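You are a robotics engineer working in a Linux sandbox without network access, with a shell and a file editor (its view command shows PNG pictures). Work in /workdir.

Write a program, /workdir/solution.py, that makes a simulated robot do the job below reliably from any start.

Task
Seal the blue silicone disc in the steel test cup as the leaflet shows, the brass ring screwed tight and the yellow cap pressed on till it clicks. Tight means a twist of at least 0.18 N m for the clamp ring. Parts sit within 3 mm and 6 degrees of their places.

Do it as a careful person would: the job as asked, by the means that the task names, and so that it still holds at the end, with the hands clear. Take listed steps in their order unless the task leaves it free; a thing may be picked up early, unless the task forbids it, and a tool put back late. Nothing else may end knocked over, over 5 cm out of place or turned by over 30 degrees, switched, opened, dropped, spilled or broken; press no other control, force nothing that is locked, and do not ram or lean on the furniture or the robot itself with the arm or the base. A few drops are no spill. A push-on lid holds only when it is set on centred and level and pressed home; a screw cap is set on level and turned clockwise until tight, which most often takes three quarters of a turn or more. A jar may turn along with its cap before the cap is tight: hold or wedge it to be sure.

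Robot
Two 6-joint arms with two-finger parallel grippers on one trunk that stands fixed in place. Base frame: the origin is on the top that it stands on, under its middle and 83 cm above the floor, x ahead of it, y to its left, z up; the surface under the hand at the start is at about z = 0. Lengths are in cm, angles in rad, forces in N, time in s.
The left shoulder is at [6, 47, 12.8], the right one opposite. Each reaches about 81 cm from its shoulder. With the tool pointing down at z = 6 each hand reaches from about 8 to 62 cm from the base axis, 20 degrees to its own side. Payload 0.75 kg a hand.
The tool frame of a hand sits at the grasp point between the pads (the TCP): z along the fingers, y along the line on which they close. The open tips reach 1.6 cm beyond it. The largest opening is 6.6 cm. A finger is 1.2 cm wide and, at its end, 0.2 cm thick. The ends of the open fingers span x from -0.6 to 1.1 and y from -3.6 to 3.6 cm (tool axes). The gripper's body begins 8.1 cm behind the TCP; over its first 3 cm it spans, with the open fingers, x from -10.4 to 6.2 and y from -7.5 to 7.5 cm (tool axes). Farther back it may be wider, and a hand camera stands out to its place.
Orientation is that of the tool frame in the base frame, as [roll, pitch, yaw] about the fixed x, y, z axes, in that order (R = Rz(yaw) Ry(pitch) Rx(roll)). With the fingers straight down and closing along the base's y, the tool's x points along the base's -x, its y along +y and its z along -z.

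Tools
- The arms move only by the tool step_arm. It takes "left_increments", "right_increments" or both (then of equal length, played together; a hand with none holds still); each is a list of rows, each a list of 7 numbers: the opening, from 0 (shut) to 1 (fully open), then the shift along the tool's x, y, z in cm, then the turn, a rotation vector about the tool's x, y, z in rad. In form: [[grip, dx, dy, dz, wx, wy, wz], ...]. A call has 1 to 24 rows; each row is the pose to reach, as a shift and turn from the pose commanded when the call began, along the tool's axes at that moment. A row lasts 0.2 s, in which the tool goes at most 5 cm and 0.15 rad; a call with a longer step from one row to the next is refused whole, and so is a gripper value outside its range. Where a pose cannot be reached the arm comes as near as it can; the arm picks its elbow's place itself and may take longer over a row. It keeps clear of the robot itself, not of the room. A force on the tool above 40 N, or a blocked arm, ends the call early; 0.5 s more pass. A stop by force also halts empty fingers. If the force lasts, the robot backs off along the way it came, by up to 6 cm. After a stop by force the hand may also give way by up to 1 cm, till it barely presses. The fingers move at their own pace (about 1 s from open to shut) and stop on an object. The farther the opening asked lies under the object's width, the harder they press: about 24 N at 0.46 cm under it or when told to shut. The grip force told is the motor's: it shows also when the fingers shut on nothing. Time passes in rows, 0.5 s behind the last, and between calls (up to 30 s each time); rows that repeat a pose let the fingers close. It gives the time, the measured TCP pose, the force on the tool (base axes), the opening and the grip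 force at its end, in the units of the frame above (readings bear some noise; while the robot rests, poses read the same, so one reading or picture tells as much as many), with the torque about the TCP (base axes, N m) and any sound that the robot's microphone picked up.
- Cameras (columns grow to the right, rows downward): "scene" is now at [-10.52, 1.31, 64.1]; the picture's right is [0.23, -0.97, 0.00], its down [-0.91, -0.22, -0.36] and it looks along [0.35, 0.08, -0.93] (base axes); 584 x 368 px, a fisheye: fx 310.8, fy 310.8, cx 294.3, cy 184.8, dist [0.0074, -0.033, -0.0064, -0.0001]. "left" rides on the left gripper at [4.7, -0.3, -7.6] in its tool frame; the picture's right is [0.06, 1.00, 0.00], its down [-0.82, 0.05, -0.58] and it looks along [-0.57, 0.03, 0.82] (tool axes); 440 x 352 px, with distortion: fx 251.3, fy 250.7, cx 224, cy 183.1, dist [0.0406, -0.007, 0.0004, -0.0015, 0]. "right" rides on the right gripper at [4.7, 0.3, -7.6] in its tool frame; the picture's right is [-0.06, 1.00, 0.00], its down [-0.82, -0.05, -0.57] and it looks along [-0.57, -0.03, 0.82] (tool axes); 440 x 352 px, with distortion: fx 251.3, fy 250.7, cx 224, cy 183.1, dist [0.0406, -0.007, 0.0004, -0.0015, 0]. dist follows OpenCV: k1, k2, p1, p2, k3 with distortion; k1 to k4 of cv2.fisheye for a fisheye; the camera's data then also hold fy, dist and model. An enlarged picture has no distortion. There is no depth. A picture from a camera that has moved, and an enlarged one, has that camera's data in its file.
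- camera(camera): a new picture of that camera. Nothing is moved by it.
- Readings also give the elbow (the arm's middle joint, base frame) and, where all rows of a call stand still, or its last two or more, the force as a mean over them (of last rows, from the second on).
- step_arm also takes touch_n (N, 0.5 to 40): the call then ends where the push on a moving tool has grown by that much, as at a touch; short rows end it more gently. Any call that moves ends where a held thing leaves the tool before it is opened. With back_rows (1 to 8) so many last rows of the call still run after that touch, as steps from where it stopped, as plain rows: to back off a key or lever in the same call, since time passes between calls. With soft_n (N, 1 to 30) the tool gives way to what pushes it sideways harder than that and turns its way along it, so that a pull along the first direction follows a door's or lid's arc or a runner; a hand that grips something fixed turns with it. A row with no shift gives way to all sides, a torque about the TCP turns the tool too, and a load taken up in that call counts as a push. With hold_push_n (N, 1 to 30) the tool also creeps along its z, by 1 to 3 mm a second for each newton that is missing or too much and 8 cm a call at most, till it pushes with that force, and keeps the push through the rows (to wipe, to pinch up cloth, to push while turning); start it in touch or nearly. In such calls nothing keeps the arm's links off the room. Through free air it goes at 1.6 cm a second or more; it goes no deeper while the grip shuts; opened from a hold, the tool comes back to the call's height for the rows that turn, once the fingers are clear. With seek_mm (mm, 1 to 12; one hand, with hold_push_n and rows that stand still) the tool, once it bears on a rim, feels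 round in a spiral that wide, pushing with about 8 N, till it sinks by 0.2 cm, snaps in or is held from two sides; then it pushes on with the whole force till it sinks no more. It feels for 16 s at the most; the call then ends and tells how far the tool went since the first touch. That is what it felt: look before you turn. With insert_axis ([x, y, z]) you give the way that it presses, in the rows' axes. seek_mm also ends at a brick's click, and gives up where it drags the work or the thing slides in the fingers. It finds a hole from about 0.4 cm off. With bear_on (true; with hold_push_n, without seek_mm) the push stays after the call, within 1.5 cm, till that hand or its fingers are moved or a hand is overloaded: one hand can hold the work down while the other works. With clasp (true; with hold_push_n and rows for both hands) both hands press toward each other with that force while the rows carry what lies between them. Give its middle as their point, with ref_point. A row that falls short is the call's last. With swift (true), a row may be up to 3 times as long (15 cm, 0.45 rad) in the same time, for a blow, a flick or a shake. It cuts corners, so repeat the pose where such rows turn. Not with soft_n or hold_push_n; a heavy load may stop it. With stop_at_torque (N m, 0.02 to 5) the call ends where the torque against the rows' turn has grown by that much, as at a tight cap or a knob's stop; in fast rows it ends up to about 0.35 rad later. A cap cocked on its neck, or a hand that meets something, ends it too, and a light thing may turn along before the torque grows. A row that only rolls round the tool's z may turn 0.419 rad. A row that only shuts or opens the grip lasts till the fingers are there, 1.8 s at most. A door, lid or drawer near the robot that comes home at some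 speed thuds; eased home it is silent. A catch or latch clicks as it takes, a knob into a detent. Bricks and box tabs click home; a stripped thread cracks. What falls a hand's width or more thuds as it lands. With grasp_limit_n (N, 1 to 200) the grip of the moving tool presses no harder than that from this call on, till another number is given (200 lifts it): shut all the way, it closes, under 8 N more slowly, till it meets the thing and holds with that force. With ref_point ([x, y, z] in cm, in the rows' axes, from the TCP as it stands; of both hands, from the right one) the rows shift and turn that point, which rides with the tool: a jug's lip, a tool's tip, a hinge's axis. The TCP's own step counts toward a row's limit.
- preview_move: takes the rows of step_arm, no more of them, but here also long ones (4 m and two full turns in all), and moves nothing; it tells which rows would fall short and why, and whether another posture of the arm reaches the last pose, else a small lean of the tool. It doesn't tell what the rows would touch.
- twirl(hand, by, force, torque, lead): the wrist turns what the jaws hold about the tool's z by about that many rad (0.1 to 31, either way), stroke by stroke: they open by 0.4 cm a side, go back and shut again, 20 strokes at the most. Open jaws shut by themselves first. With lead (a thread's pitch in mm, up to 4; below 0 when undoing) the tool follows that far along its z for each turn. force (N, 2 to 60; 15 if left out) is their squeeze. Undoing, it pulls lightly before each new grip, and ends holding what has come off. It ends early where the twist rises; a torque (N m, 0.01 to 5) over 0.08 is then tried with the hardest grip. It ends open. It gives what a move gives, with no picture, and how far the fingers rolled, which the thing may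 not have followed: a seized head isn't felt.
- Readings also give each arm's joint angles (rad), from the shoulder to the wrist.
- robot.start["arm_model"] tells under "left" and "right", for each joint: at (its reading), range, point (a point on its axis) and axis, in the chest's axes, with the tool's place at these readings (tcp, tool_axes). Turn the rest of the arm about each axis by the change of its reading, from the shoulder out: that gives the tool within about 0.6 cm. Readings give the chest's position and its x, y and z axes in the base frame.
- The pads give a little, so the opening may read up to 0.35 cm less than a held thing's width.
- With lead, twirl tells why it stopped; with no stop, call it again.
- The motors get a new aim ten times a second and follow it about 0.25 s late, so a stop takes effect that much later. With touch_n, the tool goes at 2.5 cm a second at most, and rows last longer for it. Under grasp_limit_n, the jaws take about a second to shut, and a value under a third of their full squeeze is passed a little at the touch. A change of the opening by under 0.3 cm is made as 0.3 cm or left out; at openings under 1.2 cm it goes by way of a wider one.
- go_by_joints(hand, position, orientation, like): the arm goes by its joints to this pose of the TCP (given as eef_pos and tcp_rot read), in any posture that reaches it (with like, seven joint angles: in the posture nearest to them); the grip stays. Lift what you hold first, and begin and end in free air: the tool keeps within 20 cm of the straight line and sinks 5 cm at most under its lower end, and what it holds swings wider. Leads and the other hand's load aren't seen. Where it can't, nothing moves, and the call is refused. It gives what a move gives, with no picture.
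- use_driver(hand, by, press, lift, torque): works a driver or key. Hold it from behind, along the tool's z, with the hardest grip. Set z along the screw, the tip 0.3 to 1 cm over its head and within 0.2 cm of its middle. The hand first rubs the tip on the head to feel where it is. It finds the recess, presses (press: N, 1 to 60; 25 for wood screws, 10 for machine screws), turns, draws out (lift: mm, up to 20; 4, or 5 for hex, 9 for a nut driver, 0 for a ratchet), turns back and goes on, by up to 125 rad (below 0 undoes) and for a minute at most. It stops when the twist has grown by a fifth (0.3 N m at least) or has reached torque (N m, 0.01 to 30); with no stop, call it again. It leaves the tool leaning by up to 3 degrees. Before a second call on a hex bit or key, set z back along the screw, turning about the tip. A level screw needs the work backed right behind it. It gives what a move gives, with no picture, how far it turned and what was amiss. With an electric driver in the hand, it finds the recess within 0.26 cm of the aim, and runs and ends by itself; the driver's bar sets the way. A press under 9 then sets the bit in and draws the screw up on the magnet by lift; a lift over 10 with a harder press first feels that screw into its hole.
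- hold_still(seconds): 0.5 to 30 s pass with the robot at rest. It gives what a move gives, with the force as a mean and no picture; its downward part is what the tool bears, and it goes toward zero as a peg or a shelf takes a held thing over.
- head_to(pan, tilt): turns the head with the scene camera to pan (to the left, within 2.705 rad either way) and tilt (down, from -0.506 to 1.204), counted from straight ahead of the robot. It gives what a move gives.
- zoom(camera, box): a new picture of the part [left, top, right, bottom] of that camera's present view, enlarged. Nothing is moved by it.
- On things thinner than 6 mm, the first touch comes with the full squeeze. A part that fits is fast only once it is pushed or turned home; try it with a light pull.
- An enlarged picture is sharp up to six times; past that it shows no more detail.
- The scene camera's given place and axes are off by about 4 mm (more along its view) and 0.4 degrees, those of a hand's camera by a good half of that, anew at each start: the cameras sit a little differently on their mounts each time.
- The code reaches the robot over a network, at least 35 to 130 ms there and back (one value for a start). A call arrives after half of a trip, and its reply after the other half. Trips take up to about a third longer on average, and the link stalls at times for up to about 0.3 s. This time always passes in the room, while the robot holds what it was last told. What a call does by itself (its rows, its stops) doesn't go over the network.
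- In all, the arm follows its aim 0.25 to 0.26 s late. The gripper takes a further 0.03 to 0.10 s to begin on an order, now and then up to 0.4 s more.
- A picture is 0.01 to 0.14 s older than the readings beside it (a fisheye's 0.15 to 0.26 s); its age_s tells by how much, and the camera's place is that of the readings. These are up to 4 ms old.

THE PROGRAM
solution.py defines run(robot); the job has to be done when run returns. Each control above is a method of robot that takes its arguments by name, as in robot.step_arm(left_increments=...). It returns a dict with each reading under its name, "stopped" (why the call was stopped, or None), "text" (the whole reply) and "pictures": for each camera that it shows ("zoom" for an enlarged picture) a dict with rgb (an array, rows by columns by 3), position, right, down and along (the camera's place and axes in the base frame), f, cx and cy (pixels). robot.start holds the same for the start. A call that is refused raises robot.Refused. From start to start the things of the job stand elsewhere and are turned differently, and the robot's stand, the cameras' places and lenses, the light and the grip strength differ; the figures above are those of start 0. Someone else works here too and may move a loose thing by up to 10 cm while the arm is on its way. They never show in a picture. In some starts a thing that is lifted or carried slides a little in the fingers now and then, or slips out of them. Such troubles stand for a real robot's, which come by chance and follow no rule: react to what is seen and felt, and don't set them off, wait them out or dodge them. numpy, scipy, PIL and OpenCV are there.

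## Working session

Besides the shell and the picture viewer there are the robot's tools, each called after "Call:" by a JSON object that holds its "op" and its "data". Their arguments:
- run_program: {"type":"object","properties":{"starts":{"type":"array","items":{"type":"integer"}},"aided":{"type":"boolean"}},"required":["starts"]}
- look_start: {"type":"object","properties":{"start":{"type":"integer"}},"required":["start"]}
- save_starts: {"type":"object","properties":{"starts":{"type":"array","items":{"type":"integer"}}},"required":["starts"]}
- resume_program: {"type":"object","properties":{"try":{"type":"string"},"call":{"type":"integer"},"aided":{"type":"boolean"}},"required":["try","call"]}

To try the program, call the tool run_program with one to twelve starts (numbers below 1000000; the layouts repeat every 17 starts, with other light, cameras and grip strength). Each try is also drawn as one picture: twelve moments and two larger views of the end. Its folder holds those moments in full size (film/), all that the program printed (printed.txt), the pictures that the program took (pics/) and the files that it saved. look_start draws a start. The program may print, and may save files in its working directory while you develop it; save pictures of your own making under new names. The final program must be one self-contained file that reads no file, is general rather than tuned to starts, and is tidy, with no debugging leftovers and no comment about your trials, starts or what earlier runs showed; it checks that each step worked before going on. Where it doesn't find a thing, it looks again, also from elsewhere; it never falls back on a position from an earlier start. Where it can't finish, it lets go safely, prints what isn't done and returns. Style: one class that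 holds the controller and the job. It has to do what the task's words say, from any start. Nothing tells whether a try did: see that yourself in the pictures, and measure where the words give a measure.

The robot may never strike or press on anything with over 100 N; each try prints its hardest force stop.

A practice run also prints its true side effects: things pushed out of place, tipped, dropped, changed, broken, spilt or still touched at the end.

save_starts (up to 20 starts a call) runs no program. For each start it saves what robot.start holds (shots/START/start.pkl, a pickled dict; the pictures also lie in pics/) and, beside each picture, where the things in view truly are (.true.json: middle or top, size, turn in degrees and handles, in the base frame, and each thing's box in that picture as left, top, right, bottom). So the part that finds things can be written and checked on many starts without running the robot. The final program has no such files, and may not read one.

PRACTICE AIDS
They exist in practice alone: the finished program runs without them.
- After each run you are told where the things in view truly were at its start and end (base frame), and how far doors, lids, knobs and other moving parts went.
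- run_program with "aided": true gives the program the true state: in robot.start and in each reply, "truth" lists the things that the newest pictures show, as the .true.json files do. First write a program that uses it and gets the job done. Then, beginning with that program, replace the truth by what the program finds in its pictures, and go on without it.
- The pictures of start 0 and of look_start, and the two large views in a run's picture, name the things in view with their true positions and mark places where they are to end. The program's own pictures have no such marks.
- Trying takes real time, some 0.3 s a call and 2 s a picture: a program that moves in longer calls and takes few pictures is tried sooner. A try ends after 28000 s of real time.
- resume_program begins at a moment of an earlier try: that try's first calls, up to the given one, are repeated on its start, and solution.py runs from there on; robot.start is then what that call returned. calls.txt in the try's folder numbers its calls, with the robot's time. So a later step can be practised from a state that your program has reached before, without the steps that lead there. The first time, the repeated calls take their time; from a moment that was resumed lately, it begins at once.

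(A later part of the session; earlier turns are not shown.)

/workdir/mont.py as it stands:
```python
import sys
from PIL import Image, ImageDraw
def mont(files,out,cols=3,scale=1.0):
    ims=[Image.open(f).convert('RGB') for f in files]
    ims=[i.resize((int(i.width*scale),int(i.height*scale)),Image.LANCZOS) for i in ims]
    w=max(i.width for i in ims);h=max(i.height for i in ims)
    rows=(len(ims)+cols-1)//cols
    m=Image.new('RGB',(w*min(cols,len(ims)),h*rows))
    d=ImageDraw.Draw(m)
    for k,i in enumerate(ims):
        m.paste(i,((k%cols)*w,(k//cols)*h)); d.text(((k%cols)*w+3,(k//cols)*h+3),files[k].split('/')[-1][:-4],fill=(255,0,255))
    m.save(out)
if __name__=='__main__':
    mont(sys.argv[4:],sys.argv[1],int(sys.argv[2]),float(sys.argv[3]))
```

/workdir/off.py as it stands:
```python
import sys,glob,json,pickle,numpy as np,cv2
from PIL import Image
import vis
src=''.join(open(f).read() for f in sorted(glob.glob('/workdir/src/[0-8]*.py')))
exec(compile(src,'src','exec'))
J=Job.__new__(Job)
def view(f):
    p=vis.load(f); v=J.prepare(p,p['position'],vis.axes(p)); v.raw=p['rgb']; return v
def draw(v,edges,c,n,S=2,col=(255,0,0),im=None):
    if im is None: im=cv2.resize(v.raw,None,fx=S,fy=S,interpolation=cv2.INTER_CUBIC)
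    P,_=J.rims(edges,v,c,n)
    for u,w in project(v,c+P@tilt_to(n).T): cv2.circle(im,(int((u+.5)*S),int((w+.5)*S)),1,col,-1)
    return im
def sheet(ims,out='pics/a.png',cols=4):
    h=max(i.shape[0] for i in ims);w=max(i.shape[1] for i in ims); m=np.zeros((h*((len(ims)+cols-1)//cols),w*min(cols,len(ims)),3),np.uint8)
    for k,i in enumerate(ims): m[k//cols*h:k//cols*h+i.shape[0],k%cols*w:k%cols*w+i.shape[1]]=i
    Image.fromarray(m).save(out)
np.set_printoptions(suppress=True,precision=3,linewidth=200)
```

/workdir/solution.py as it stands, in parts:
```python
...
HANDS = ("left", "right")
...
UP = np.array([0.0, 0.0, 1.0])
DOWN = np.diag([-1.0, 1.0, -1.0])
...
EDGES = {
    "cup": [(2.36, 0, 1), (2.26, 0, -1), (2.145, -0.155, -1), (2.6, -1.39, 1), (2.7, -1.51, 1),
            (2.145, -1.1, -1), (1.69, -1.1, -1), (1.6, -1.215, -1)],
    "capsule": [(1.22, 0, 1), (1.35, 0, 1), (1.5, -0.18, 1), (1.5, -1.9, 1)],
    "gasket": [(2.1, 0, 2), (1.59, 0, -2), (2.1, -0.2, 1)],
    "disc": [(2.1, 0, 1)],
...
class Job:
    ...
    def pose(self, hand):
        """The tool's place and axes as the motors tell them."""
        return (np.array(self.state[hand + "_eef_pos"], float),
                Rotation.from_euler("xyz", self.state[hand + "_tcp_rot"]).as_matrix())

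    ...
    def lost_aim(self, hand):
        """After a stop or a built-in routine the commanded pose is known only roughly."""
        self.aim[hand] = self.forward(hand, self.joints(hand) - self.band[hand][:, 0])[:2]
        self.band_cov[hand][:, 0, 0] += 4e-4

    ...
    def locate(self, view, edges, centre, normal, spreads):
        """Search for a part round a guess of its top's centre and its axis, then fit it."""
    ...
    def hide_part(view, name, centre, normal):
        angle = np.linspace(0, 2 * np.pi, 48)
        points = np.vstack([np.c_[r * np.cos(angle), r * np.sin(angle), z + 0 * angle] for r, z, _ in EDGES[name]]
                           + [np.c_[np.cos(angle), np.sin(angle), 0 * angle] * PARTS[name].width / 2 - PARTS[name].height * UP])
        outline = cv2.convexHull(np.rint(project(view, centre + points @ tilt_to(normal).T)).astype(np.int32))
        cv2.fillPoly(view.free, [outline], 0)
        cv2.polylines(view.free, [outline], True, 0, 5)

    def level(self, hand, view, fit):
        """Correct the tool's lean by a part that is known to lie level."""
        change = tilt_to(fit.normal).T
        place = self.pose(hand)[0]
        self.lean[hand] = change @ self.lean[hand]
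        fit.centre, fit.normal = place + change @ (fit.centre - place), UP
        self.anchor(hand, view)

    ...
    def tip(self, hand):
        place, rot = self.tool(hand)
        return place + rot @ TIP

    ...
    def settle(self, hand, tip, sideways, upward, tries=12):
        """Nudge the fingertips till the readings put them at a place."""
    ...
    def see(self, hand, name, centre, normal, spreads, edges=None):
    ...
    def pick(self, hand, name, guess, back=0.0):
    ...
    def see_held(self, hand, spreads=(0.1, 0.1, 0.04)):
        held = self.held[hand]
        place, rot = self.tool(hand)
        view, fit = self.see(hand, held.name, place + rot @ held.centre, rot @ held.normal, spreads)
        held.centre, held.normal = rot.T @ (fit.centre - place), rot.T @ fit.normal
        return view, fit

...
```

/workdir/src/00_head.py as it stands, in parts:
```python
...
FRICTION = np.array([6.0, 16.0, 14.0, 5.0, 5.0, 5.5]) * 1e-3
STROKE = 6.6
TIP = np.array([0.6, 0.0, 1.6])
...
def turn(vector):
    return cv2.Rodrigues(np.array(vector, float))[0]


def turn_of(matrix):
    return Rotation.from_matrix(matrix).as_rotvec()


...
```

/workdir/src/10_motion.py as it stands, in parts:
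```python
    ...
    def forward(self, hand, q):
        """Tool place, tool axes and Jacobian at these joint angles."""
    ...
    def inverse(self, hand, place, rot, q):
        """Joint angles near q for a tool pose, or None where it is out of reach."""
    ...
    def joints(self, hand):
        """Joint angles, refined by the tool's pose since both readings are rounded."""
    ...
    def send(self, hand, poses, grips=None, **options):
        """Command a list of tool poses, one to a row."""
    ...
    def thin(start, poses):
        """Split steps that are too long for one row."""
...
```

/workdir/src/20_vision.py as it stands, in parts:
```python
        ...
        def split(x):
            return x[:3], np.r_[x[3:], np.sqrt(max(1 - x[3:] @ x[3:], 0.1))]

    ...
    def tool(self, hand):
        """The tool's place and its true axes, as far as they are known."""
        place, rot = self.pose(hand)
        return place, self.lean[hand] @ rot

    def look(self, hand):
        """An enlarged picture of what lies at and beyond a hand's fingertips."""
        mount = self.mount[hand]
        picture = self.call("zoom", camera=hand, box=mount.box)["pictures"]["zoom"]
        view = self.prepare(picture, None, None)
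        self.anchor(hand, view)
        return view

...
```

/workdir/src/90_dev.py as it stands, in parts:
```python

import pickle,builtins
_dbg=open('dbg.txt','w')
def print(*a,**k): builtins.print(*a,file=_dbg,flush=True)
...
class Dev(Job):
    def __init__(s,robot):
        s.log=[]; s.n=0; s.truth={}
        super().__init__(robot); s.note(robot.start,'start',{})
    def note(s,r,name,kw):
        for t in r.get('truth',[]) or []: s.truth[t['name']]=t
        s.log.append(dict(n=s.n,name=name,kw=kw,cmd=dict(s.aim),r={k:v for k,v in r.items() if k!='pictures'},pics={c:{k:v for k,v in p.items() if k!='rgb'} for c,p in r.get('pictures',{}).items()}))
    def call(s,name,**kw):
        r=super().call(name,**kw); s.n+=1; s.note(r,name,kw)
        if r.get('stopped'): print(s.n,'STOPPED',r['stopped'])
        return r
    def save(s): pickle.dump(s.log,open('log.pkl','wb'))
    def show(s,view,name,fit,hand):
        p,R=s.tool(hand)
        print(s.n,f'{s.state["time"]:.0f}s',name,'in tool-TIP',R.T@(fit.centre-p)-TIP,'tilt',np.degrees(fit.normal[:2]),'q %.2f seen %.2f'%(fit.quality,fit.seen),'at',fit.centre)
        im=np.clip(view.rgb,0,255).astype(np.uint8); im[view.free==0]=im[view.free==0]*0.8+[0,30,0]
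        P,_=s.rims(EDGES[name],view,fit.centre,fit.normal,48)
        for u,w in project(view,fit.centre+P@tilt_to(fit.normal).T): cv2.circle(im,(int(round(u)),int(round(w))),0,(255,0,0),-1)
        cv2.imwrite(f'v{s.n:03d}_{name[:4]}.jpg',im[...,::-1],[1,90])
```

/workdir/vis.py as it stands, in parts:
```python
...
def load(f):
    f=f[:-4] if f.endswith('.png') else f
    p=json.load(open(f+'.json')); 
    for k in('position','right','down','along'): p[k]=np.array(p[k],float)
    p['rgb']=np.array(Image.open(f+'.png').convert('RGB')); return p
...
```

```bash
cd /workdir; cat n1.py; python3 n1.py runs/028_start13 left 148 186 | cut -c1-200
```

```text
from off import *
L=pickle.load(open(sys.argv[1]+'/log.pkl','rb')); h=sys.argv[2]; a,b=int(sys.argv[3]),int(sys.argv[4])
np.set_printoptions(precision=1,linewidth=220,formatter={'float':lambda v:f'{v:5.1f}'})
J.model=L[0]['r']['arm_model']; J.chest=np.array(L[0]['r']['chest position'],float)
q0=None
for l in L:
    if 'left_eef_pos' not in l['r']: continue
    J.state=l['r']; q=J.joints(h)
    rows=l['kw'].get(h+'_increments')
    if rows and a<=l['n']<=b and len(rows)>3:
        p,R=l['cmd'][h]
        A=[J.inverse(h,p+R@np.array(r[1:4]),R@turn(r[4:]),q) for r in (rows[-3],rows[-1])]
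        print('%3d %2d'%(l['n'],len(rows)),'dq',np.clip((q-q0)*1e3,-99,99),'lead-rest',(A[0]-A[1])[:3]*1e3,'drest',np.clip((A[1]-R0)*1e3,-99,99),'lag',(q-A[0])*1e3)
    if rows:
        p,R=l['cmd'][h]; r=rows[-1]; R0=J.inverse(h,p+R@np.array(r[1:4]),R@turn(r[4:]),q)
    q0=q
148  6 dq [ -5.0  18.5  18.3   3.5 -29.2 -14.1] lead-rest [ -4.8  10.6   9.3] drest [ -2.9  12.9  22.1   6.5 -35.2  -7.9] lag [  4.7  -3.8  -8.8 -12.4  11.4   4.9]
149  4 dq [  2.0  -1.1  -5.8   0.8  -3.2   2.8] lead-rest [  4.1 -10.3 -10.9] drest [  2.5   0.0  -3.2   0.0  -0.0  -0.0] lag [ -4.6  16.0   8.8 -10.1   2.4   0.9]
150  4 dq [  0.0   0.4  -0.6   5.6  15.2   0.2] lead-rest [  0.0   0.0  -0.0] drest [ -0.0   0.0  -0.0   1.4   9.1  -0.0] lag [ -0.5   6.1  -2.7  -8.9   0.2   1.1]
151  4 dq [ -0.6   0.4  -0.2  -4.5 -11.1  -0.7] lead-rest [ -0.0  -0.0   0.0] drest [ -0.0  -0.0   0.0  -1.1  -1.4  -0.0] lag [ -1.1   6.5  -3.0  -6.9   5.7   0.4]
152  4 dq [  0.7  -0.4   0.0   3.6   0.6  -0.2] lead-rest [  0.0   0.0  -0.0] drest [  0.0   0.0  -0.0   2.0   2.2   0.0] lag [ -0.5   6.1  -2.9  -9.7  -8.0   0.2]
153  4 dq [  0.3   0.1  -0.0  -3.2   8.7   0.7] lead-rest [ -0.0   0.0  -0.0] drest [ -0.0  -0.0   0.0  -1.8   1.6  -0.0] lag [ -0.2   6.2  -3.0  -7.2  -2.0   0.9]
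154  4 dq [  0.0  -0.2  -0.3  -0.7  -7.1   0.1] lead-rest [  0.0  -0.0   0.0] drest [  0.0  -0.0   0.0  -0.0  -0.9   0.0] lag [ -0.2   6.0  -3.2  -9.8   4.1   0.9]
155  4 dq [  0.0   0.0   0.1   4.2   8.9  -0.6] lead-rest [ -0.0   0.0  -0.0] drest [ -0.0   0.0  -0.0   0.0   1.7  -0.0] lag [ -0.1   6.1  -3.1  -5.6   0.3   0.4]
156  4 dq [  0.2  -0.2   0.2  -5.4 -12.3   0.8] lead-rest [ -0.0  -0.0   0.0] drest [ -0.0  -0.0   0.0  -0.5  -1.5  -0.0] lag [  0.0   5.8  -2.9  -8.9  -1.1   1.2]
157  4 dq [ -0.2  -0.1   0.5   2.9   9.0  -0.5] lead-rest [  0.0   0.0  -0.0] drest [  0.0   0.0  -0.0   0.2   2.0   0.0] lag [ -0.2   5.7  -2.4  -9.4  -1.4   0.7]
158  4 dq [  0.0   0.3  -0.8  -0.3   1.7   0.1] lead-rest [  0.0  -0.0   0.0] drest [  0.0  -0.0   0.0   0.0  -1.2   0.0] lag [ -0.1   6.0  -3.2  -8.2   7.1   0.8]
159  4 dq [  0.2  -0.2   0.1   0.4  -7.7  -0.0] lead-rest [  0.0  -0.0   0.0] drest [ -0.0   0.0  -0.0  -0.0  -0.1  -0.0] lag [  0.0   5.8  -3.1  -7.7   0.2   0.8]
160  4 dq [ -0.1   0.1   0.1  -1.9   7.7   0.3] lead-rest [ -0.0   0.0  -0.0] drest [ -0.0   0.0  -0.0  -0.4   1.2  -0.0] lag [ -0.0   5.9  -3.1  -7.7   0.5   1.0]
162  4 dq [ -1.9  -0.5  12.4   0.5 -27.8   5.0] lead-rest [ -4.4  -0.0   9.7] drest [ -1.4  -0.0  11.0   2.0 -23.4   2.5] lag [  3.9   5.3 -11.4 -12.2   1.0  -1.1]
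163  4 dq [ -0.3   0.3  -0.7   4.9  12.3  -0.8] lead-rest [  0.0   0.0  -0.0] drest [ -0.0   0.0  -0.0   3.0   4.7  -0.0] lag [ -0.9   5.6  -2.3 -10.7   4.6   2.7]
164  4 dq [  0.1  11.2 -13.7  -0.6   0.3   0.1] lead-rest [  0.0  10.9 -10.4] drest [  0.0   5.6  -6.7  -0.0   0.0   0.0] lag [ -0.8   0.3   1.0  -9.4   6.8   2.8]
165  4 dq [  0.2  -0.8   2.2  -0.8   2.7   0.2] lead-rest [ -0.0   0.0  -0.0] drest [ -0.0   0.0  -0.0   0.0  14.1  -0.0] lag [ -0.5  10.4  -7.1 -10.2  -6.2   3.1]
166  4 dq [ -0.1  -0.4   1.3  -0.4   1.7   0.0] lead-rest [ -0.0   0.0  -0.0] drest [  0.0  -0.0   0.0  -0.0  -0.4   0.0] lag [ -0.6  10.1  -5.8 -10.7  -5.0   3.1]
167  4 dq [  0.3  -5.5   8.9   0.1  -2.7   0.1] lead-rest [ -0.0  -9.5   7.6] drest [ -0.0  -1.4  -0.0   0.0  -0.0  -0.0] lag [ -0.3  15.5  -4.5 -10.5  -5.2   3.3]
168  4 dq [  0.1  -0.1  -0.6   0.0  -0.0   0.0] lead-rest [  0.0  -0.0   0.0] drest [  0.0  -0.0   0.0  -0.0 -11.7   0.0] lag [ -0.2   5.9   2.5 -10.5   9.3   3.3]
169  4 dq [  0.0   0.8  -1.2   3.2  -9.9   0.5] lead-rest [  0.0  -0.0   0.0] drest [ -0.0   0.0  -0.0   0.0  -1.9  -0.0] lag [ -0.1   6.7   1.3  -7.3   3.0   3.8]
170  4 dq [ -0.0  -0.2  -0.0   0.0   0.1   0.0] lead-rest [ -0.0   0.0  -0.0] drest [ -0.0   0.0  -0.0  -1.3   2.6  -0.0] lag [ -0.1   6.5   1.3  -4.2  -7.9   3.8]
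171  4 dq [  0.0  -0.3  -0.1  -6.8   8.7  -0.9] lead-rest [ -0.0   0.0  -0.0] drest [ -0.0  -0.0   0.0  -1.6   1.7  -0.0] lag [ -0.1   6.3   1.2  -8.6  -2.0   2.9]
172  4 dq [  0.2  -0.1  -0.9   1.5  -1.9   0.8] lead-rest [  0.0  -0.0   0.0] drest [  0.0   0.0   0.0   1.1  -0.8   0.0] lag [  0.1   6.2   0.3 -12.7   6.3   3.7]
174  4 dq [ -0.1   0.2  -0.7   0.7  -1.4  -0.2] lead-rest [ -0.0  -0.0  -0.0] drest [ -0.0  -0.0  -0.0  -4.5   0.0  -0.0] lag [ -0.1   6.4  -0.4  -2.9   0.4   3.6]
175  4 dq [  0.7  -0.6   0.8  -6.4   2.9  -0.1] lead-rest [ -0.0   0.0  -0.0] drest [  0.0   0.0  -0.0  -0.9   1.3   0.0] lag [  0.6   5.8   0.3  -7.8  -2.8   3.4]
176  4 dq [ -0.0  -0.3   0.2   1.2  -5.7   0.3] lead-rest [  0.0  -0.0   0.0] drest [  0.0  -0.0   0.0  -0.0  -1.4   0.0] lag [  0.6   5.5   0.5  -9.8   2.2   3.7]
177  4 dq [ -0.1   0.2  -0.5   0.6   1.5  -0.1] lead-rest [ -0.0   0.0  -0.0] drest [ -0.0   0.0  -0.0  -0.0   1.0  -0.0] lag [  0.5   5.7   0.1  -9.2  -5.6   3.6]
178  4 dq [ -0.1  -0.4   0.7  -0.6  -1.9   0.0] lead-rest [ -0.0   0.0  -0.0] drest [ -0.0   0.0  -0.0  -0.0   1.3  -0.0] lag [  0.4   5.3   0.8  -9.8  -9.1   3.6]
179  4 dq [  0.2   0.4  -1.0   3.0  10.4  -0.3] lead-rest [ -0.0   0.0  -0.0] drest [  0.0  -0.0   0.0  -0.0   0.2   0.0] lag [  0.7   5.8  -0.1  -6.8   0.5   3.3]
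180  4 dq [  0.3  -0.3  -0.2  -5.2 -13.5  -0.1] lead-rest [ -0.0  -0.0   0.0] drest [ -0.0  -0.0   0.0  -1.1  -0.5  -0.0] lag [  1.0   5.4  -0.3  -8.0  -3.7   3.2]
181  4 dq [ -0.0  -0.6   1.1   4.0  10.0   0.4] lead-rest [ -0.0   0.0  -0.0] drest [  0.0   0.0  -0.0  -0.0   2.9   0.0] lag [  1.0   4.8   0.8  -7.0  -2.9   3.6]
182  4 dq [ -0.1   0.4  -0.9  -5.1  -9.2  -0.4] lead-rest [ -0.0  -0.0   0.0] drest [  0.0  -0.0   0.0  -0.1  -1.9   0.0] lag [  0.9   5.2  -0.1  -9.3  -6.0   3.2]
183  4 dq [ -0.3   0.0   0.4   4.9   8.9   0.2] lead-rest [  0.0   0.0  -0.0] drest [  0.0   0.0  -0.0   1.1   2.9   0.0] lag [  0.6   5.3   0.4 -10.5  -3.5   3.4]
184  4 dq [  0.2  -0.1   0.2  -0.2   0.8   0.1] lead-rest [ -0.0  -0.0   0.0] drest [ -0.0  -0.0   0.0  -0.2  -1.1  -0.0] lag [  0.7   5.2   0.6  -6.5   1.4   3.5]
185  4 dq [  0.1  -0.4   0.3   0.0   0.3   0.0] lead-rest [ -0.0  -0.0   0.0] drest [ -0.0  -0.0   0.0  -0.8  -1.3  -0.0] lag [  0.8   4.8   0.9  -5.4   3.5   3.6]
```

```bash
cd /workdir; tail -3 runs/028_start13/calls.txt; python3 - <<'E'
s=open('src/90_dev.py').read()
s=s.replace("""        super().__init__(robot); s.note(robot.start,'start',{})""","""        s.states={}
        if RESUME:
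            s.__dict__.update(pickle.loads(base64.b64decode(RESUME))); s.robot=robot
            if 'left_eef_pos' in robot.start: s.state=robot.start
        else: super().__init__(robot)
        s.note(robot.start,'start',{})""")
s=s.replace("import pickle,builtins\n","import pickle,builtins,base64\nRESUME=None\n")
s=s.replace("""        r=super().call(name,**kw); s.n+=1;""","""        s.states[s.n]=pickle.dumps({k:({a:b for a,b in v.items() if a!='pictures'} if k=='state' else v) for k,v in s.__dict__.items() if k not in('robot','log','states','truth','show')})
        r=super().call(name,**kw); s.n+=1;""")
s=s.replace("""    def save(s): pickle.dump(s.log,open('log.pkl','wb'))""","""    def save(s):
        pickle.dump(s.log,open('log.pkl','wb')); pickle.dump(s.states,open('states.pkl','wb'))
    def tr(s,*names):
        T=next(e['r']['truth'] for e in s.log[::-1] if e['r'].get('truth')) if any(e['r'].get('truth') for e in s.log) else []
        return [(t['name'],t['centre'],t.get('yaw'),t.get('tilt')) for t in T if any(n in t['name'] for n in names)]""")
open('src/90_dev.py','w').write(s)
E
cat > mk.sh <<'E'
#!/bin/bash
# mk.sh exp.py [runs/DIR call] : development build (with the controller's state of that moment for resume_program)
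cd /workdir; cat src/[0-8]*.py src/90_dev.py $1 > solution.py
if [ -n "$2" ]; then python3 - "$2" "$3" <<'P'
import sys,pickle,base64
s=open('solution.py').read(); b=pickle.load(open(sys.argv[1]+'/states.pkl','rb'))[int(sys.argv[2])]
open('solution.py','w').write(s.replace('RESUME=None','RESUME=%r'%base64.b64encode(b)))
P
fi
python3 -m py_compile solution.py
E
python3 - <<'E'
# make a states.pkl for run 028 start 13 (end)
from off import *
import types
st=pickle.load(open('shots/13/start.pkl','rb')); L=pickle.load(open('runs/028_start13/log.pkl','rb'))
j=Job(types.SimpleNamespace(start=st)); j.state=L[-1]['r']; j.aim={h:j.pose(h) for h in HANDS}
for h in HANDS: j.lost_aim(h); j.grip[h]=j.state[h+'_opening']/6.6
d={k:v for k,v in j.__dict__.items() if k!='robot'}; d['n']=229
pickle.dump({229:pickle.dumps(d)},open('runs/028_start13/states.pkl','wb')); print(L[-1]['n'])
E
cat > q1.py <<'E'
def run(robot):
    j=Dev(robot)
    try: go(j)
    finally: j.save()
def go(j):
    T=j.call('camera',camera='scene')['truth']
    top=lambda n,k=0:[np.r_[t['centre'][:2],t['foot_top_z'][1]] for t in T if t['name']==n][k]
    h='right'; cup=top('test cup'); E=EDGES['cup'][:1]+EDGES['cup'][3:5]
    j.go(h,cup+8*UP); j.go(h,cup+4*UP)
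    v,f=j.see(h,'cup',cup,UP,(.8,.4,.05),E); j.level(h,v,f)
    j.go(h,f.centre+3*UP)
    v,f=j.see(h,'cup',f.centre,UP,(.3,.2,.015),E); j.level(h,v,f); off=f.centre-cup; cup=f.centre
    g=top('clamp ring'); j.go(h,np.r_[g[:2],8]); rot=j.pick(h,'clamp ring',g+off,back=.6)
    j.go(h,np.r_[j.tip(h)[:2],cup[2]+2.5]); j.go(h,cup+2.5*UP+DOWN@[.6,0,0])
    for gap in(1.5,.7,.7,.7):
        view,held=j.see_held(h); j.hide_part(view,'clamp ring',held.centre,held.normal)
        fit=j.locate(view,E,cup,UP,(.15,.06,.008)); j.show(view,'cup',fit,h)
        if fit.quality>.6 and fit.seen>.2: cup=fit.centre
        miss=cup+(2.3+gap)*UP-held.centre; print('miss',miss)
        if gap<1 and np.hypot(*miss[:2])<.06: break
        goal=j.tip(h)+miss
        if abs(miss[2])>.3: j.go(h,goal,pace=.7)
        j.settle(h,goal,.06,.15)
    print(j.tr('cup','clamp'))
E
./mk.sh q1.py runs/028_start13 229
```

```text
227 319.7 s zoom
228 321.6 s step_arm
229 326.7 s step_arm
229
```

Call:
{"op": "resume_program", "data": {"try": "028_start13", "call": 229, "aided": true}}

```text
start 13: the program ran to its end; ended at 370 s after 27 calls; force stops 0; side effects: vc ring is still touched; picture: runs/031_start13/film.png
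truly, at the start (base frame, cm): test cup middle [20.8, 0.0, 2.2], turned 59.0 degrees; desiccant capsule middle [31.0, 20.4, 1.8], turned -94.0 degrees; flat gasket middle [23.5, 21.0, 1.7], turned -94.0 degrees; silicone disc middle [23.0, 13.0, 1.7], turned -94.0 degrees; flat gasket middle [30.4, 12.4, 1.7], turned -94.0 degrees; slip ring middle [23.5, -14.0, 2.0], turned -95.0 degrees; clamp ring middle [28.9, -32.0, 1.2], turned -61.0 degrees; dust cap middle [9.1, -29.7, 0.6], turned -138.0 degrees; parts board middle [26.1, -18.3, 0.9], turned -95.0 degrees; parts board middle [26.2, 16.7, 0.9], turned -94.0 degrees; table sign middle [54.0, 28.0, 5.5], turned -174.0 degrees; sealed pad case middle [32.2, -42.5, 1.6], turned -86.0 degrees; sealed button tin middle [23.5, -42.5, 1.7], turned -97.0 degrees; parts board middle [27.0, -42.5, 0.4], turned -90.0 degrees; leaflet middle [70.4, -8.0, 13.3], turned -103.0 degrees
truly, at the end (base frame, cm): test cup middle [20.8, 0.0, 2.2], turned 59.0 degrees; desiccant capsule middle [20.8, -0.1, 2.0], turned -105.0 degrees; silicone disc middle [20.8, 0.0, 3.6], turned -94.0 degrees; flat gasket middle [20.8, 0.0, 3.8], turned -98.0 degrees; slip ring middle [20.8, 0.0, 4.2], turned -96.0 degrees; clamp ring middle [20.8, 0.0, 7.0], turned -62.0 degrees; dust cap middle [9.1, -29.7, 0.6], turned -138.0 degrees; parts board middle [26.2, 16.7, 0.9], turned -94.0 degrees; parts board middle [26.1, -18.3, 0.9], turned -95.0 degrees; sixth island drawer middle [8.2, -16.0, -17.1], slid to 0.0 (shut 0.0, open 36.0); rubber strip middle [35.0, 60.0, 1.9], turned 180.0 degrees; parts board middle [35.0, 60.5, 0.8], turned 180.0 degrees; table sign middle [54.0, 28.0, 5.5], turned -174.0 degrees; sealed button tin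 middle [23.5, -42.5, 1.7], turned -97.0 degrees; parts board middle [27.0, -42.5, 0.4], turned -90.0 degrees; sealed pad case middle [32.2, -42.5, 1.6], turned -86.0 degrees
truly, parts that move: sixth island drawer slides from 0 (shut) to 360 (open) mm: 0 at the start, 0 to 0 on the way, 0 at the end
```

```bash
cd /workdir; d=$(ls -d runs/031*); echo $d; cat $d/dbg.txt | sed 's/in tool-TIP//' | cut -c1-200; python3 mont.py /tmp/m.png 3 0.8 $(ls $d/v*.jpg | tail -9)
```

```text
runs/031_start13
  calibrate (np.float64(0.9791666666666666), array([0.01, 0.07, 0.02]))
233 334s cup  [0.37 0.38 3.66] tilt [ 0.9  -0.95] q 0.93 seen 1.00 at [20.32  0.17  4.44]
235 336s cup  [-0.01  0.21  3.02] tilt [0.03 0.01] q 0.94 seen 1.00 at [20.42  0.06  4.42]
238 343s clamp ring  [-0.12 -0.03  3.75] tilt [-0.77 -0.06] q 0.86 seen 1.00 at [ 28.58 -31.94   2.26]
240 345s clamp ring  [0.14 0.04 0.97] tilt [-0.77  0.  ] q 0.89 seen 1.00 at [ 28.56 -31.98   2.26]
246 354s clamp ring  [-0.54  0.02 -2.06] tilt [-0.93 -0.02] q 0.87 seen 0.83 at [ 28.51 -32.     2.29]
  shut 5.75 12.3
249 358s clamp ring  [-0.51 -0.03 -2.05] tilt [-0.51 -0.13] q 0.85 seen 0.79 at [ 28.1  -32.     2.45]
251 361s clamp ring  [-0.51 -0.03 -2.05] tilt [-1.63 -0.89] q 0.75 seen 0.78 at [ 28.02 -32.01   5.42]
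254 368s clamp ring  [-0.52 -0.03 -2.04] tilt [-1.38 -0.14] q 0.69 seen 0.79 at [20.57  0.02  8.96]
254 368s cup  [-0.36  0.01  2.5 ] tilt [0.06 0.  ] q 1.00 seen 0.37 at [20.42  0.03  4.42]
miss [-0.14  0.01 -0.74]
256 370s clamp ring  [-0.52 -0.03 -2.04] tilt [-1.39 -0.74] q 0.69 seen 0.78 at [20.48  0.04  8.17]
256 370s cup  [-0.47 -0.03  1.71] tilt [-0.01 -0.  ] q 0.92 seen 0.27 at [20.44  0.04  4.42]
miss [-0.04  0.01 -0.76]
[('test cup', [20.8, 0.0, 2.2], 59.0, 0), ('clamp ring', [20.8, 0.0, 7.0], -62.0, 1)]
```

View /tmp/m.png

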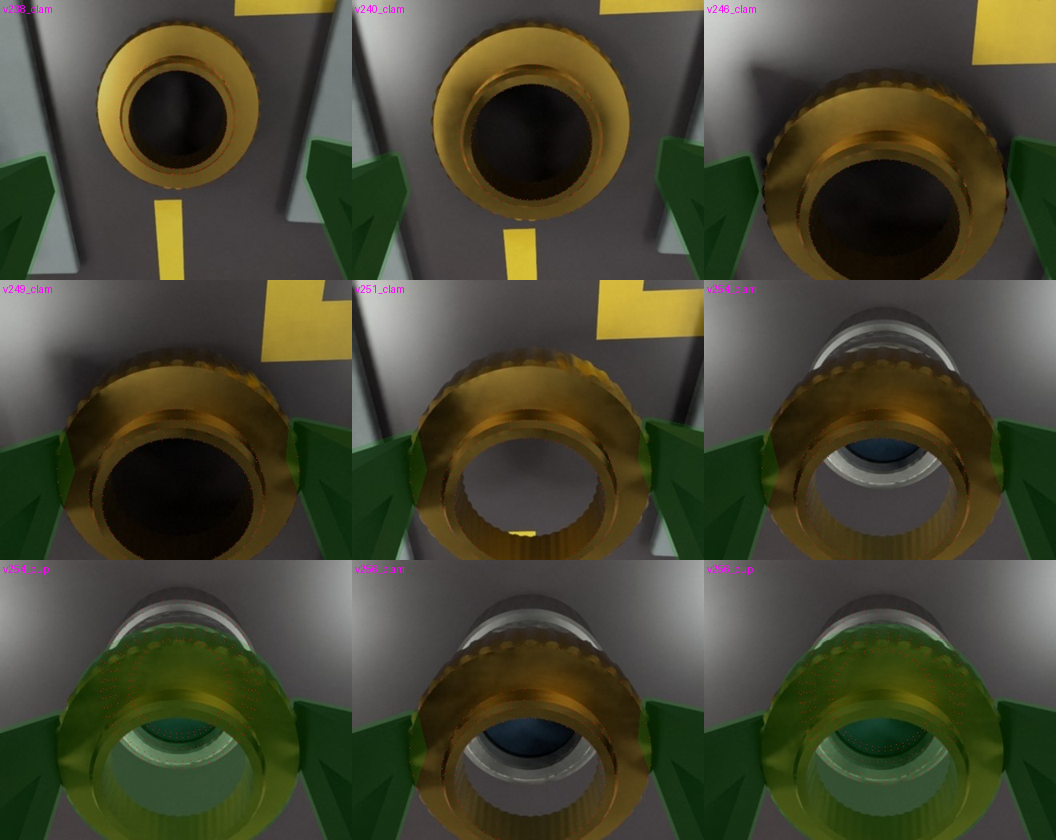

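```bash
cd /workdir; tail -2 runs/031_start13/calls.txt; cat > q2.py <<'E'
def run(robot):
    j=Dev(robot)
    try: go(j)
    finally: j.save()
def go(j):
    h='right'; cup=np.array([20.44,0.04,4.42])
    def rep(tag,pic=True):
        s=j.state; txt=s['text']
        if pic: j.look(h)
        print(j.n,tag,'tip',j.tip(h),'F',s[h+'_force'],'T',s[h+'_wrist_torque'],'q6 %.2f'%s[h+'_joint angles'][6],s[h+'_opening'],s[h+'_finger_force'],[t[1:] for t in j.tr('cup','clamp')] if pic else '',[l for l in txt.split('\n') if 'sound' in l or 'hear' in l])
    p,R=j.tool(h); ring=p+R@j.held[h].centre; d=j.tip(h)-ring
    for gap in(.2,-.2,-.6):
        goal=cup+(2.3+gap)*UP+d; j.go(h,goal,pace=.4)
        if gap>0: j.settle(h,goal,.08,.15)
        rep('gap %.1f'%gap)
    g=j.grip[h]
    r=j.call('step_arm',right_increments=[[g,0,0,0,0,0,0]]*10,hold_push_n=8.); print(r['text'][:700]); rep('push')
    for k in range(7):
        r=j.call('step_arm',right_increments=[[g,0,0,0,0,0,.1*i] for i in range(1,5)],hold_push_n=8.,stop_at_torque=.3); rep('turn')
        if r['stopped']: break
E
./mk.sh q2.py runs/031_start13 255
```

```text
255 369.7 s step_arm
256 369.8 s zoom
```

Call:
{"op": "resume_program", "data": {"try": "031_start13", "call": 255, "aided": true}}

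```text
start 13: the program ran to its end; ended at 388 s after 22 calls; force stops 0; side effects: vc ring is still touched; picture: runs/032_start13/film.png
truly, at the start (base frame, cm): test cup middle [20.8, 0.0, 2.2], turned 59.0 degrees; desiccant capsule middle [31.0, 20.4, 1.8], turned -94.0 degrees; flat gasket middle [23.5, 21.0, 1.7], turned -94.0 degrees; silicone disc middle [23.0, 13.0, 1.7], turned -94.0 degrees; flat gasket middle [30.4, 12.4, 1.7], turned -94.0 degrees; slip ring middle [23.5, -14.0, 2.0], turned -95.0 degrees; clamp ring middle [28.9, -32.0, 1.2], turned -61.0 degrees; dust cap middle [9.1, -29.7, 0.6], turned -138.0 degrees; parts board middle [26.1, -18.3, 0.9], turned -95.0 degrees; parts board middle [26.2, 16.7, 0.9], turned -94.0 degrees; table sign middle [54.0, 28.0, 5.5], turned -174.0 degrees; sealed pad case middle [32.2, -42.5, 1.6], turned -86.0 degrees; sealed button tin middle [23.5, -42.5, 1.7], turned -97.0 degrees; parts board middle [27.0, -42.5, 0.4], turned -90.0 degrees; leaflet middle [70.4, -8.0, 13.3], turned -103.0 degrees
truly, at the end (base frame, cm): test cup middle [20.9, 0.2, 2.2], turned 59.0 degrees; silicone disc middle [20.9, 0.2, 3.6], turned -94.0 degrees; flat gasket middle [20.9, 0.2, 3.8], turned -98.0 degrees; slip ring middle [20.9, 0.2, 4.2], turned -96.0 degrees; clamp ring middle [20.9, 0.2, 5.2], turned -161.0 degrees; dust cap middle [9.1, -29.7, 0.6], turned -138.0 degrees; parts board middle [26.2, 16.7, 0.9], turned -94.0 degrees; parts board middle [26.1, -18.3, 0.9], turned -95.0 degrees; sixth island drawer middle [8.2, -16.0, -17.1], slid to 0.0 (shut 0.0, open 36.0); rubber strip middle [35.0, 60.0, 1.9], turned 180.0 degrees; parts board middle [35.0, 60.5, 0.8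], turned 180.0 degrees; table sign middle [54.0, 28.0, 5.5], turned -174.0 degrees; sealed button tin middle [23.5, -42.5, 1.7], turned -97.0 degrees; parts board middle [27.0, -42.5, 0.4], turned -90.0 degrees; sealed pad case middle [32.2, -42.5, 1.6], turned -86.0 degrees
truly, parts that move: sixth island drawer slides from 0 (shut) to 360 (open) mm: 0 at the start, 0 to 0 on the way, 0 at the end; seventh island drawer slides from 0 (shut) to 360 (open) mm: 0 at the start, 0 to 0 on the way, 0 at the end
```

```bash
cd /workdir; d=$(ls -d runs/032*); cat $d/dbg.txt | cut -c1-260
```

```text
257 gap 0.2 tip [19.92  0.07  5.01] F [0.5, 2.1, -0.2] T [-0.09, 0.03, 0.02] q6 1.25 5.75 13.1 [([20.8, 0.0, 2.2], 59.0, 0), ([20.8, 0.0, 5.9], -62.0, 1)] []
259 gap -0.2 tip [19.91 -0.04  4.38] F [-1.3, -4.0, -2.0] T [0.06, 0.02, 0.01] q6 1.25 5.75 12.8 [([20.8, 0.0, 2.2], 59.0, 0), ([20.8, -0.1, 5.3], -62.0, 0)] []
261 gap -0.6 tip [19.92 -0.01  4.35] F [-0.3, -3.2, 1.0] T [0.0, 0.06, -0.01] q6 1.25 5.75 12.3 [([20.8, 0.0, 2.2], 59.0, 0), ([20.8, 0.0, 5.2], -62.0, 0)] []
time: 378.3
left_eef_pos: [21.79, 34.0, 25.36]
left_tcp_rot: [-3.117, 0.007, 3.137]
left_force: [0.2, -0.2, -0.3]
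left_mean force: [-0.39, 0.18, 0.06]
left_wrist_torque: [0.0, 0.0, 0.02]
left_opening: 4.86
left_finger_force: 0.1
left_joint angles: [0.674, -0.52, 0.0, 1.974, 0.016, 1.669, 0.668]
left_elbow: [-1.61, 53.09, 41.81]
right_eef_pos: [20.58, 0.23, 5.8]
right_tcp_rot: [3.112, -0.012, 3.142]
right_force: [0.3, -0.1, 9.9]
right_mean force: [0.13, -0.59, 8.16]
right_wrist_torque: [-0.35, -0.03, -0.01]
right_opening: 5.69
right_finger_force: 16.0
right_joint angles: [1.264, 0.541, 0.0, 1.358, 0.023, 1.218, 1.255]
right_elbow: [12.21, -27.41, 35.4]
right joints allow a turn about the tool
263 push tip [19.99  0.25  4.2 ] F [0.3, -0.1, 9.9] T [-0.35, -0.03, -0.01] q6 1.25 5.69 16.0 [([20.9, 0.2, 2.2], 60.0, 0), ([20.9, 0.2, 5.2], -61.0, 0)] []
265 turn tip [20.07  0.56  4.16] F [-0.7, -4.6, 8.2] T [-0.28, 0.15, 0.1] q6 1.65 5.69 15.2 [([20.9, 0.2, 2.2], 60.0, 0), ([20.9, 0.2, 5.2], -83.0, 0)] []
267 turn tip [20.23  0.85  4.08] F [0.1, 0.0, 9.1] T [-0.23, 0.14, 0.1] q6 2.05 5.69 15.6 [([20.9, 0.2, 2.2], 60.0, 0), ([20.9, 0.2, 5.2], -105.0, 0)] []
269 turn tip [20.48  1.04  3.95] F [-0.7, -2.7, 5.4] T [-0.06, 0.04, 0.12] q6 2.45 5.67 14.3 [([20.9, 0.2, 2.2], 59.0, 0), ([20.9, 0.2, 5.2], -126.0, 0)] []
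271 turn tip [20.84  1.11  3.92] F [0.8, -2.3, 11.0] T [-0.22, 0.01, 0.13] q6 2.85 5.67 14.3 [([20.9, 0.2, 2.2], 59.0, 0), ([20.9, 0.2, 5.2], -149.0, 0)] []
273 turn tip [21.01  1.08  3.9 ] F [-1.5, -5.8, 8.5] T [0.06, -0.14, 0.17] q6 3.05 5.67 14.3 [([20.9, 0.2, 2.2], 59.0, 0), ([20.9, 0.2, 5.2], -161.0, 0)] []
275 turn tip [21.01  1.08  3.89] F [-1.2, -4.1, 8.0] T [0.07, -0.14, 0.2] q6 3.06 5.67 14.7 [([20.9, 0.2, 2.2], 59.0, 0), ([20.9, 0.2, 5.2], -161.0, 0)] []
277 turn tip [21.01  1.08  3.89] F [-0.9, -3.3, 8.1] T [0.07, -0.07, 0.15] q6 3.06 5.67 14.3 [([20.9, 0.2, 2.2], 59.0, 0), ([20.9, 0.2, 5.2], -161.0, 0)] []
```

```bash
cd /workdir; python3 - <<'E'
import pickle
L=pickle.load(open('runs/032_start13/log.pkl','rb'))
print(L[-2]['r']['text'][690:]); print(list(L[-2]['r']))
E
cat > q2.py <<'E'
def run(robot):
    j=Dev(robot)
    try: go(j)
    finally: j.save()
def go(j):
    h='right'
    def rep(tag,pic=True):
        s=j.state; txt=s['text']
        if pic: j.look(h)
        print(j.n,tag,'tcp',j.pose(h)[0],'F',s[h+'_force'],'T',s[h+'_wrist_torque'],'q6 %.2f'%s[h+'_joint angles'][6],s[h+'_opening'],s[h+'_finger_force'],[t[1:] for t in j.tr('cup','clamp')] if pic else '',[l for l in txt.split('\n') if 'sound' in l or 'hear' in l])
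    for k in range(6):
        r=j.call('twirl',hand=h,by=3.0,force=15.,torque=.25,lead=1.5); t=r['text']; print(t[t.index('right_elbow'):]); print(t[:t.index('time:')]); rep('twirl')
E
./mk.sh q2.py runs/032_start13 276
```

```text
oulder); short by 0.0 cm and 0.105 rad)
right joints allow a turn about the tool's z of: [0.0, -6.109]
chest position: [-0.0, 0.0, 12.79]
chest axes: [[1.0, 0.0, 0.0001], [0.0, 1.0, 0.0], [-0.0001, 0.0, 1.0]]
head pan, tilt: [-0.002, 1.201]
['stopped', 'text', 'time', 'left_eef_pos', 'left_tcp_rot', 'left_force', 'left_wrist_torque', 'left_opening', 'left_finger_force', 'left_joint angles', 'left_elbow', 'right_eef_pos', 'right_tcp_rot', 'right_force', 'right_wrist_torque', 'right_opening', 'right_finger_force', 'right_joint angles', 'right_elbow', 'right hand out of reach, approached as far as the arm can', "right joints allow a turn about the tool's z of", 'chest position', 'chest axes', 'head pan, tilt', 'truth']
```

Call:
{"op": "resume_program", "data": {"try": "032_start13", "call": 276, "aided": true}}

```text
start 13: the program ran to its end; ended at 434 s after 12 calls; force stops 0; side effects: vc cup is still touched; vc ring is still touched; picture: runs/033_start13/film.png
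truly, at the start (base frame, cm): test cup middle [20.8, 0.0, 2.2], turned 59.0 degrees; desiccant capsule middle [31.0, 20.4, 1.8], turned -94.0 degrees; flat gasket middle [23.5, 21.0, 1.7], turned -94.0 degrees; silicone disc middle [23.0, 13.0, 1.7], turned -94.0 degrees; flat gasket middle [30.4, 12.4, 1.7], turned -94.0 degrees; slip ring middle [23.5, -14.0, 2.0], turned -95.0 degrees; clamp ring middle [28.9, -32.0, 1.2], turned -61.0 degrees; dust cap middle [9.1, -29.7, 0.6], turned -138.0 degrees; parts board middle [26.1, -18.3, 0.9], turned -95.0 degrees; parts board middle [26.2, 16.7, 0.9], turned -94.0 degrees; table sign middle [54.0, 28.0, 5.5], turned -174.0 degrees; sealed pad case middle [32.2, -42.5, 1.6], turned -86.0 degrees; sealed button tin middle [23.5, -42.5, 1.7], turned -97.0 degrees; parts board middle [27.0, -42.5, 0.4], turned -90.0 degrees; leaflet middle [70.4, -8.0, 13.3], turned -103.0 degrees
truly, at the end (base frame, cm): test cup middle [21.0, 0.2, 2.2], turned 60.0 degrees; silicone disc middle [21.0, 0.2, 3.6], turned -94.0 degrees; flat gasket middle [21.0, 0.2, 3.8], turned -97.0 degrees; slip ring middle [21.0, 0.1, 4.2], turned -95.0 degrees; clamp ring middle [21.0, 0.2, 5.2], turned -161.0 degrees; dust cap middle [9.1, -29.7, 0.6], turned -138.0 degrees; parts board middle [26.2, 16.7, 0.9], turned -94.0 degrees; parts board middle [26.1, -18.3, 0.9], turned -95.0 degrees; sixth island drawer middle [8.2, -16.0, -17.1], slid to 0.0 (shut 0.0, open 36.0); rubber strip middle [35.0, 60.0, 1.9], turned 180.0 degrees; parts board middle [35.0, 60.5, 0.8], turned 180.0 degrees; table sign middle [54.0, 28.0, 5.5], turned -174.0 degrees; sealed button tin middle [23.5, -42.5, 1.7], turned -97.0 degrees; parts board middle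 [27.0, -42.5, 0.4], turned -90.0 degrees
truly, parts that move: sixth island drawer slides from 0 (shut) to 360 (open) mm: 0 at the start, 0 to 0 on the way, 0 at the end
```

```bash
cd /workdir; d=$(ls -d runs/033*); cat $d/dbg.txt | grep -vE "^(right_elbow|chest|head|right joints|left joints|$)" | cut -c1-330
```

```text
277 STOPPED the grip shut on nothing
fingers rolled: 0.0
strokes: 0
stopped: the grip shut on nothing
278 twirl tcp [20.97  0.61  3.77] F [-1.3, -4.0, 1.3] T [0.12, -0.1, 0.02] q6 3.06 5.37 12.4 [([21.0, 0.2, 2.2], 60.0, 0), ([21.0, 0.2, 5.2], -161.0, 0)] []
279 STOPPED the jaws are shut, and hold nothing
fingers rolled: 0.0
strokes: 0
stopped: the jaws are shut, and hold nothing
280 twirl tcp [20.97  0.61  3.77] F [-1.2, -3.3, 2.3] T [0.11, -0.1, 0.03] q6 3.06 5.37 12.0 [([21.0, 0.2, 2.2], 60.0, 0), ([21.0, 0.2, 5.2], -161.0, 0)] []
281 STOPPED the jaws are shut, and hold nothing
fingers rolled: 0.0
strokes: 0
stopped: the jaws are shut, and hold nothing
282 twirl tcp [20.97  0.61  3.77] F [-2.3, -1.7, 2.0] T [0.09, -0.18, 0.05] q6 3.06 5.37 12.8 [([21.0, 0.2, 2.2], 60.0, 0), ([21.0, 0.2, 5.2], -161.0, 0)] []
283 STOPPED the jaws are shut, and hold nothing
fingers rolled: 0.0
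strokes: 0
stopped: the jaws are shut, and hold nothing
284 twirl tcp [20.97  0.61  3.77] F [-1.1, -3.1, 2.9] T [0.09, -0.12, 0.03] q6 3.06 5.37 12.8 [([21.0, 0.2, 2.2], 60.0, 0), ([21.0, 0.2, 5.2], -161.0, 0)] []
285 STOPPED the jaws are shut, and hold nothing
fingers rolled: 0.0
strokes: 0
stopped: the jaws are shut, and hold nothing
286 twirl tcp [20.97  0.61  3.77] F [-1.2, -2.1, 2.7] T [0.1, -0.14, 0.01] q6 3.06 5.37 12.2 [([21.0, 0.2, 2.2], 60.0, 0), ([21.0, 0.2, 5.2], -161.0, 0)] []
287 STOPPED the jaws are shut, and hold nothing
fingers rolled: 0.0
strokes: 0
stopped: the jaws are shut, and hold nothing
288 twirl tcp [20.97  0.61  3.77] F [-0.9, -2.5, 2.9] T [0.08, -0.15, -0.03] q6 3.06 5.37 12.7 [([21.0, 0.2, 2.2], 60.0, 0), ([21.0, 0.2, 5.2], -161.0, 0)] []
```

```bash
cd /workdir; cat > k1.py <<'E'
from off import *
for run,h in(('028_start13','left'),('028_start13','right'),('028_start6','left'),('026_start12','left')):
    try: L=pickle.load(open('runs/'+run+'/log.pkl','rb'))
    except Exception: continue
    J.model=L[0]['r']['arm_model']; J.chest=np.array(L[0]['r']['chest position'],float)
    X=[];Y=[]
    for l in L:
        rows=l['kw'].get(h+'_increments')
        if not rows or l['r']['stopped']: continue
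        J.state=l['r']; q=J.joints(h); p,R=l['cmd'][h]; r=rows[-1]
        a=J.inverse(h,p+R@np.array(r[1:4]),R@turn(r[4:]),q)
        jac=J.forward(h,q)[2]; jac[:3]/=100
        X.append(a-q); Y.append(jac.T@np.r_[l['r'][h+'_force'],l['r'][h+'_wrist_torque']])
    X=np.array(X);Y=np.array(Y)
    print(run,h,len(X))
    for k in range(6):
        c=np.polyfit(X[:,k],Y[:,k],1); print('  ',k,c,'res %.3f'%np.std(np.polyval(c,X[:,k])-Y[:,k]),'xs %.1f'%(X[:,k].std()*1e3))
E
python3 k1.py
```

```text
028_start13 left 146
   0 [-10.646  -0.014] res 0.234 xs 1.6
   1 [6.143 0.28 ] res 0.586 xs 4.5
   2 [-104.326   -0.097] res 1.317 xs 4.6
   3 [-6.04   0.019] res 0.103 xs 4.7
   4 [-124.621   -0.034] res 0.665 xs 3.7
   5 [-0.263 -0.01 ] res 0.048 xs 2.7
028_start13 right 27
   0 [-23.911  -0.042] res 0.260 xs 1.9
   1 [-4.123  0.219] res 0.465 xs 7.5
   2 [-92.822  -0.07 ] res 1.163 xs 5.7
   3 [-7.716  0.027] res 0.116 xs 3.6
   4 [-38.342  -0.235] res 0.768 xs 4.2
   5 [-2.054 -0.012] res 0.043 xs 2.7
026_start12 left 196
   0 [-9.6    0.082] res 0.192 xs 1.4
   1 [-5.467  0.066] res 0.327 xs 4.2
   2 [-120.788   -0.039] res 0.713 xs 2.1
   3 [-11.908   0.071] res 0.099 xs 2.8
   4 [-38.196  -0.291] res 0.334 xs 3.0
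   5 [ 0.633 -0.006] res 0.049 xs 2.9
```

```bash
cd /workdir; cat >> src/10_motion.py <<'E'
    def roll(self, hand, angle, step=0.4, **options):
        """Turn the last joint alone, to this angle."""
        place, rot = self.aim[hand]
        swing = angle - self.inverse(hand, place, rot, self.joints(hand))[5]
        count = int(abs(swing) / step) + 1
        return self.send(hand, [(place, rot @ turn(UP * swing * k / count)) for k in range(1, count + 1)], **options)

    def press(self, hand, force, rows=4, **options):
        """Bear straight down with about this force, by loading the joints from where they stand."""
        q = self.joints(hand)
        start = self.inverse(hand, *self.aim[hand], q)
        goal = q - self.band[hand][:, 0]
        goal[:3] -= self.forward(hand, q)[2][2, :3] * force / STIFFNESS
        poses = [self.forward(hand, start + (goal - start) * k / rows)[:2] for k in range(1, rows + 1)]
        return self.send(hand, self.thin(self.aim[hand], poses), **options)

E
sed -i 's/^STROKE = 6.6/STIFFNESS = 9000.0\nSTROKE = 6.6/' src/00_head.py
cat > q2.py <<'E'
def run(robot):
    j=Dev(robot)
    try: go(j)
    finally: j.save()
def go(j):
    h='right'; cup=np.array([20.44,0.04,4.42]); E=EDGES['cup'][:1]+EDGES['cup'][3:5]
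    def rep(tag,pic=True):
        s=j.state; txt=s['text']
        if pic: j.look(h)
        print(j.n,tag,'tcp',j.pose(h)[0],'F',s[h+'_force'],'T',s[h+'_wrist_torque'],'q6 %.2f'%s[h+'_joint angles'][6],s[h+'_opening'],s[h+'_finger_force'],[t[1:] for t in j.tr('cup','clamp')] if pic else '',[l for l in txt.split('\n') if 'sound' in l or 'hear' in l])
    j.roll(h,-2.9); rep('rolled')
    rot=turn(turn_of(j.tool(h)[1]@DOWN.T)*UP)@DOWN
    for gap in(.7,.7,.7):
        view,held=j.see_held(h); j.hide_part(view,'clamp ring',held.centre,held.normal)
        fit=j.locate(view,E,cup,UP,(.15,.06,.008)); j.show(view,'cup',fit,h)
        if fit.quality>.6 and fit.seen>.2: cup=fit.centre
        miss=cup+(2.3+gap)*UP-held.centre; print('miss',miss)
        if gap<1 and np.hypot(*miss[:2])<.08: break
        goal=j.tip(h)+miss
        if abs(miss[2])>.3: j.go(h,goal,rot,pace=.7)
        j.settle(h,goal,.06,.15)
    j.go(h,j.tip(h)+cup+(2.3-.45)*UP-held.centre,rot,pace=.4); rep('down')
    j.press(h,10); rep('press')
    for q in np.arange(-2.5,3.01,.5):
        r=j.roll(h,q,.15,stop_at_torque=.3); rep('turn')
        if r['stopped']: break
E
./mk.sh q2.py runs/031_start13 255
```

```text
(no output)
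```

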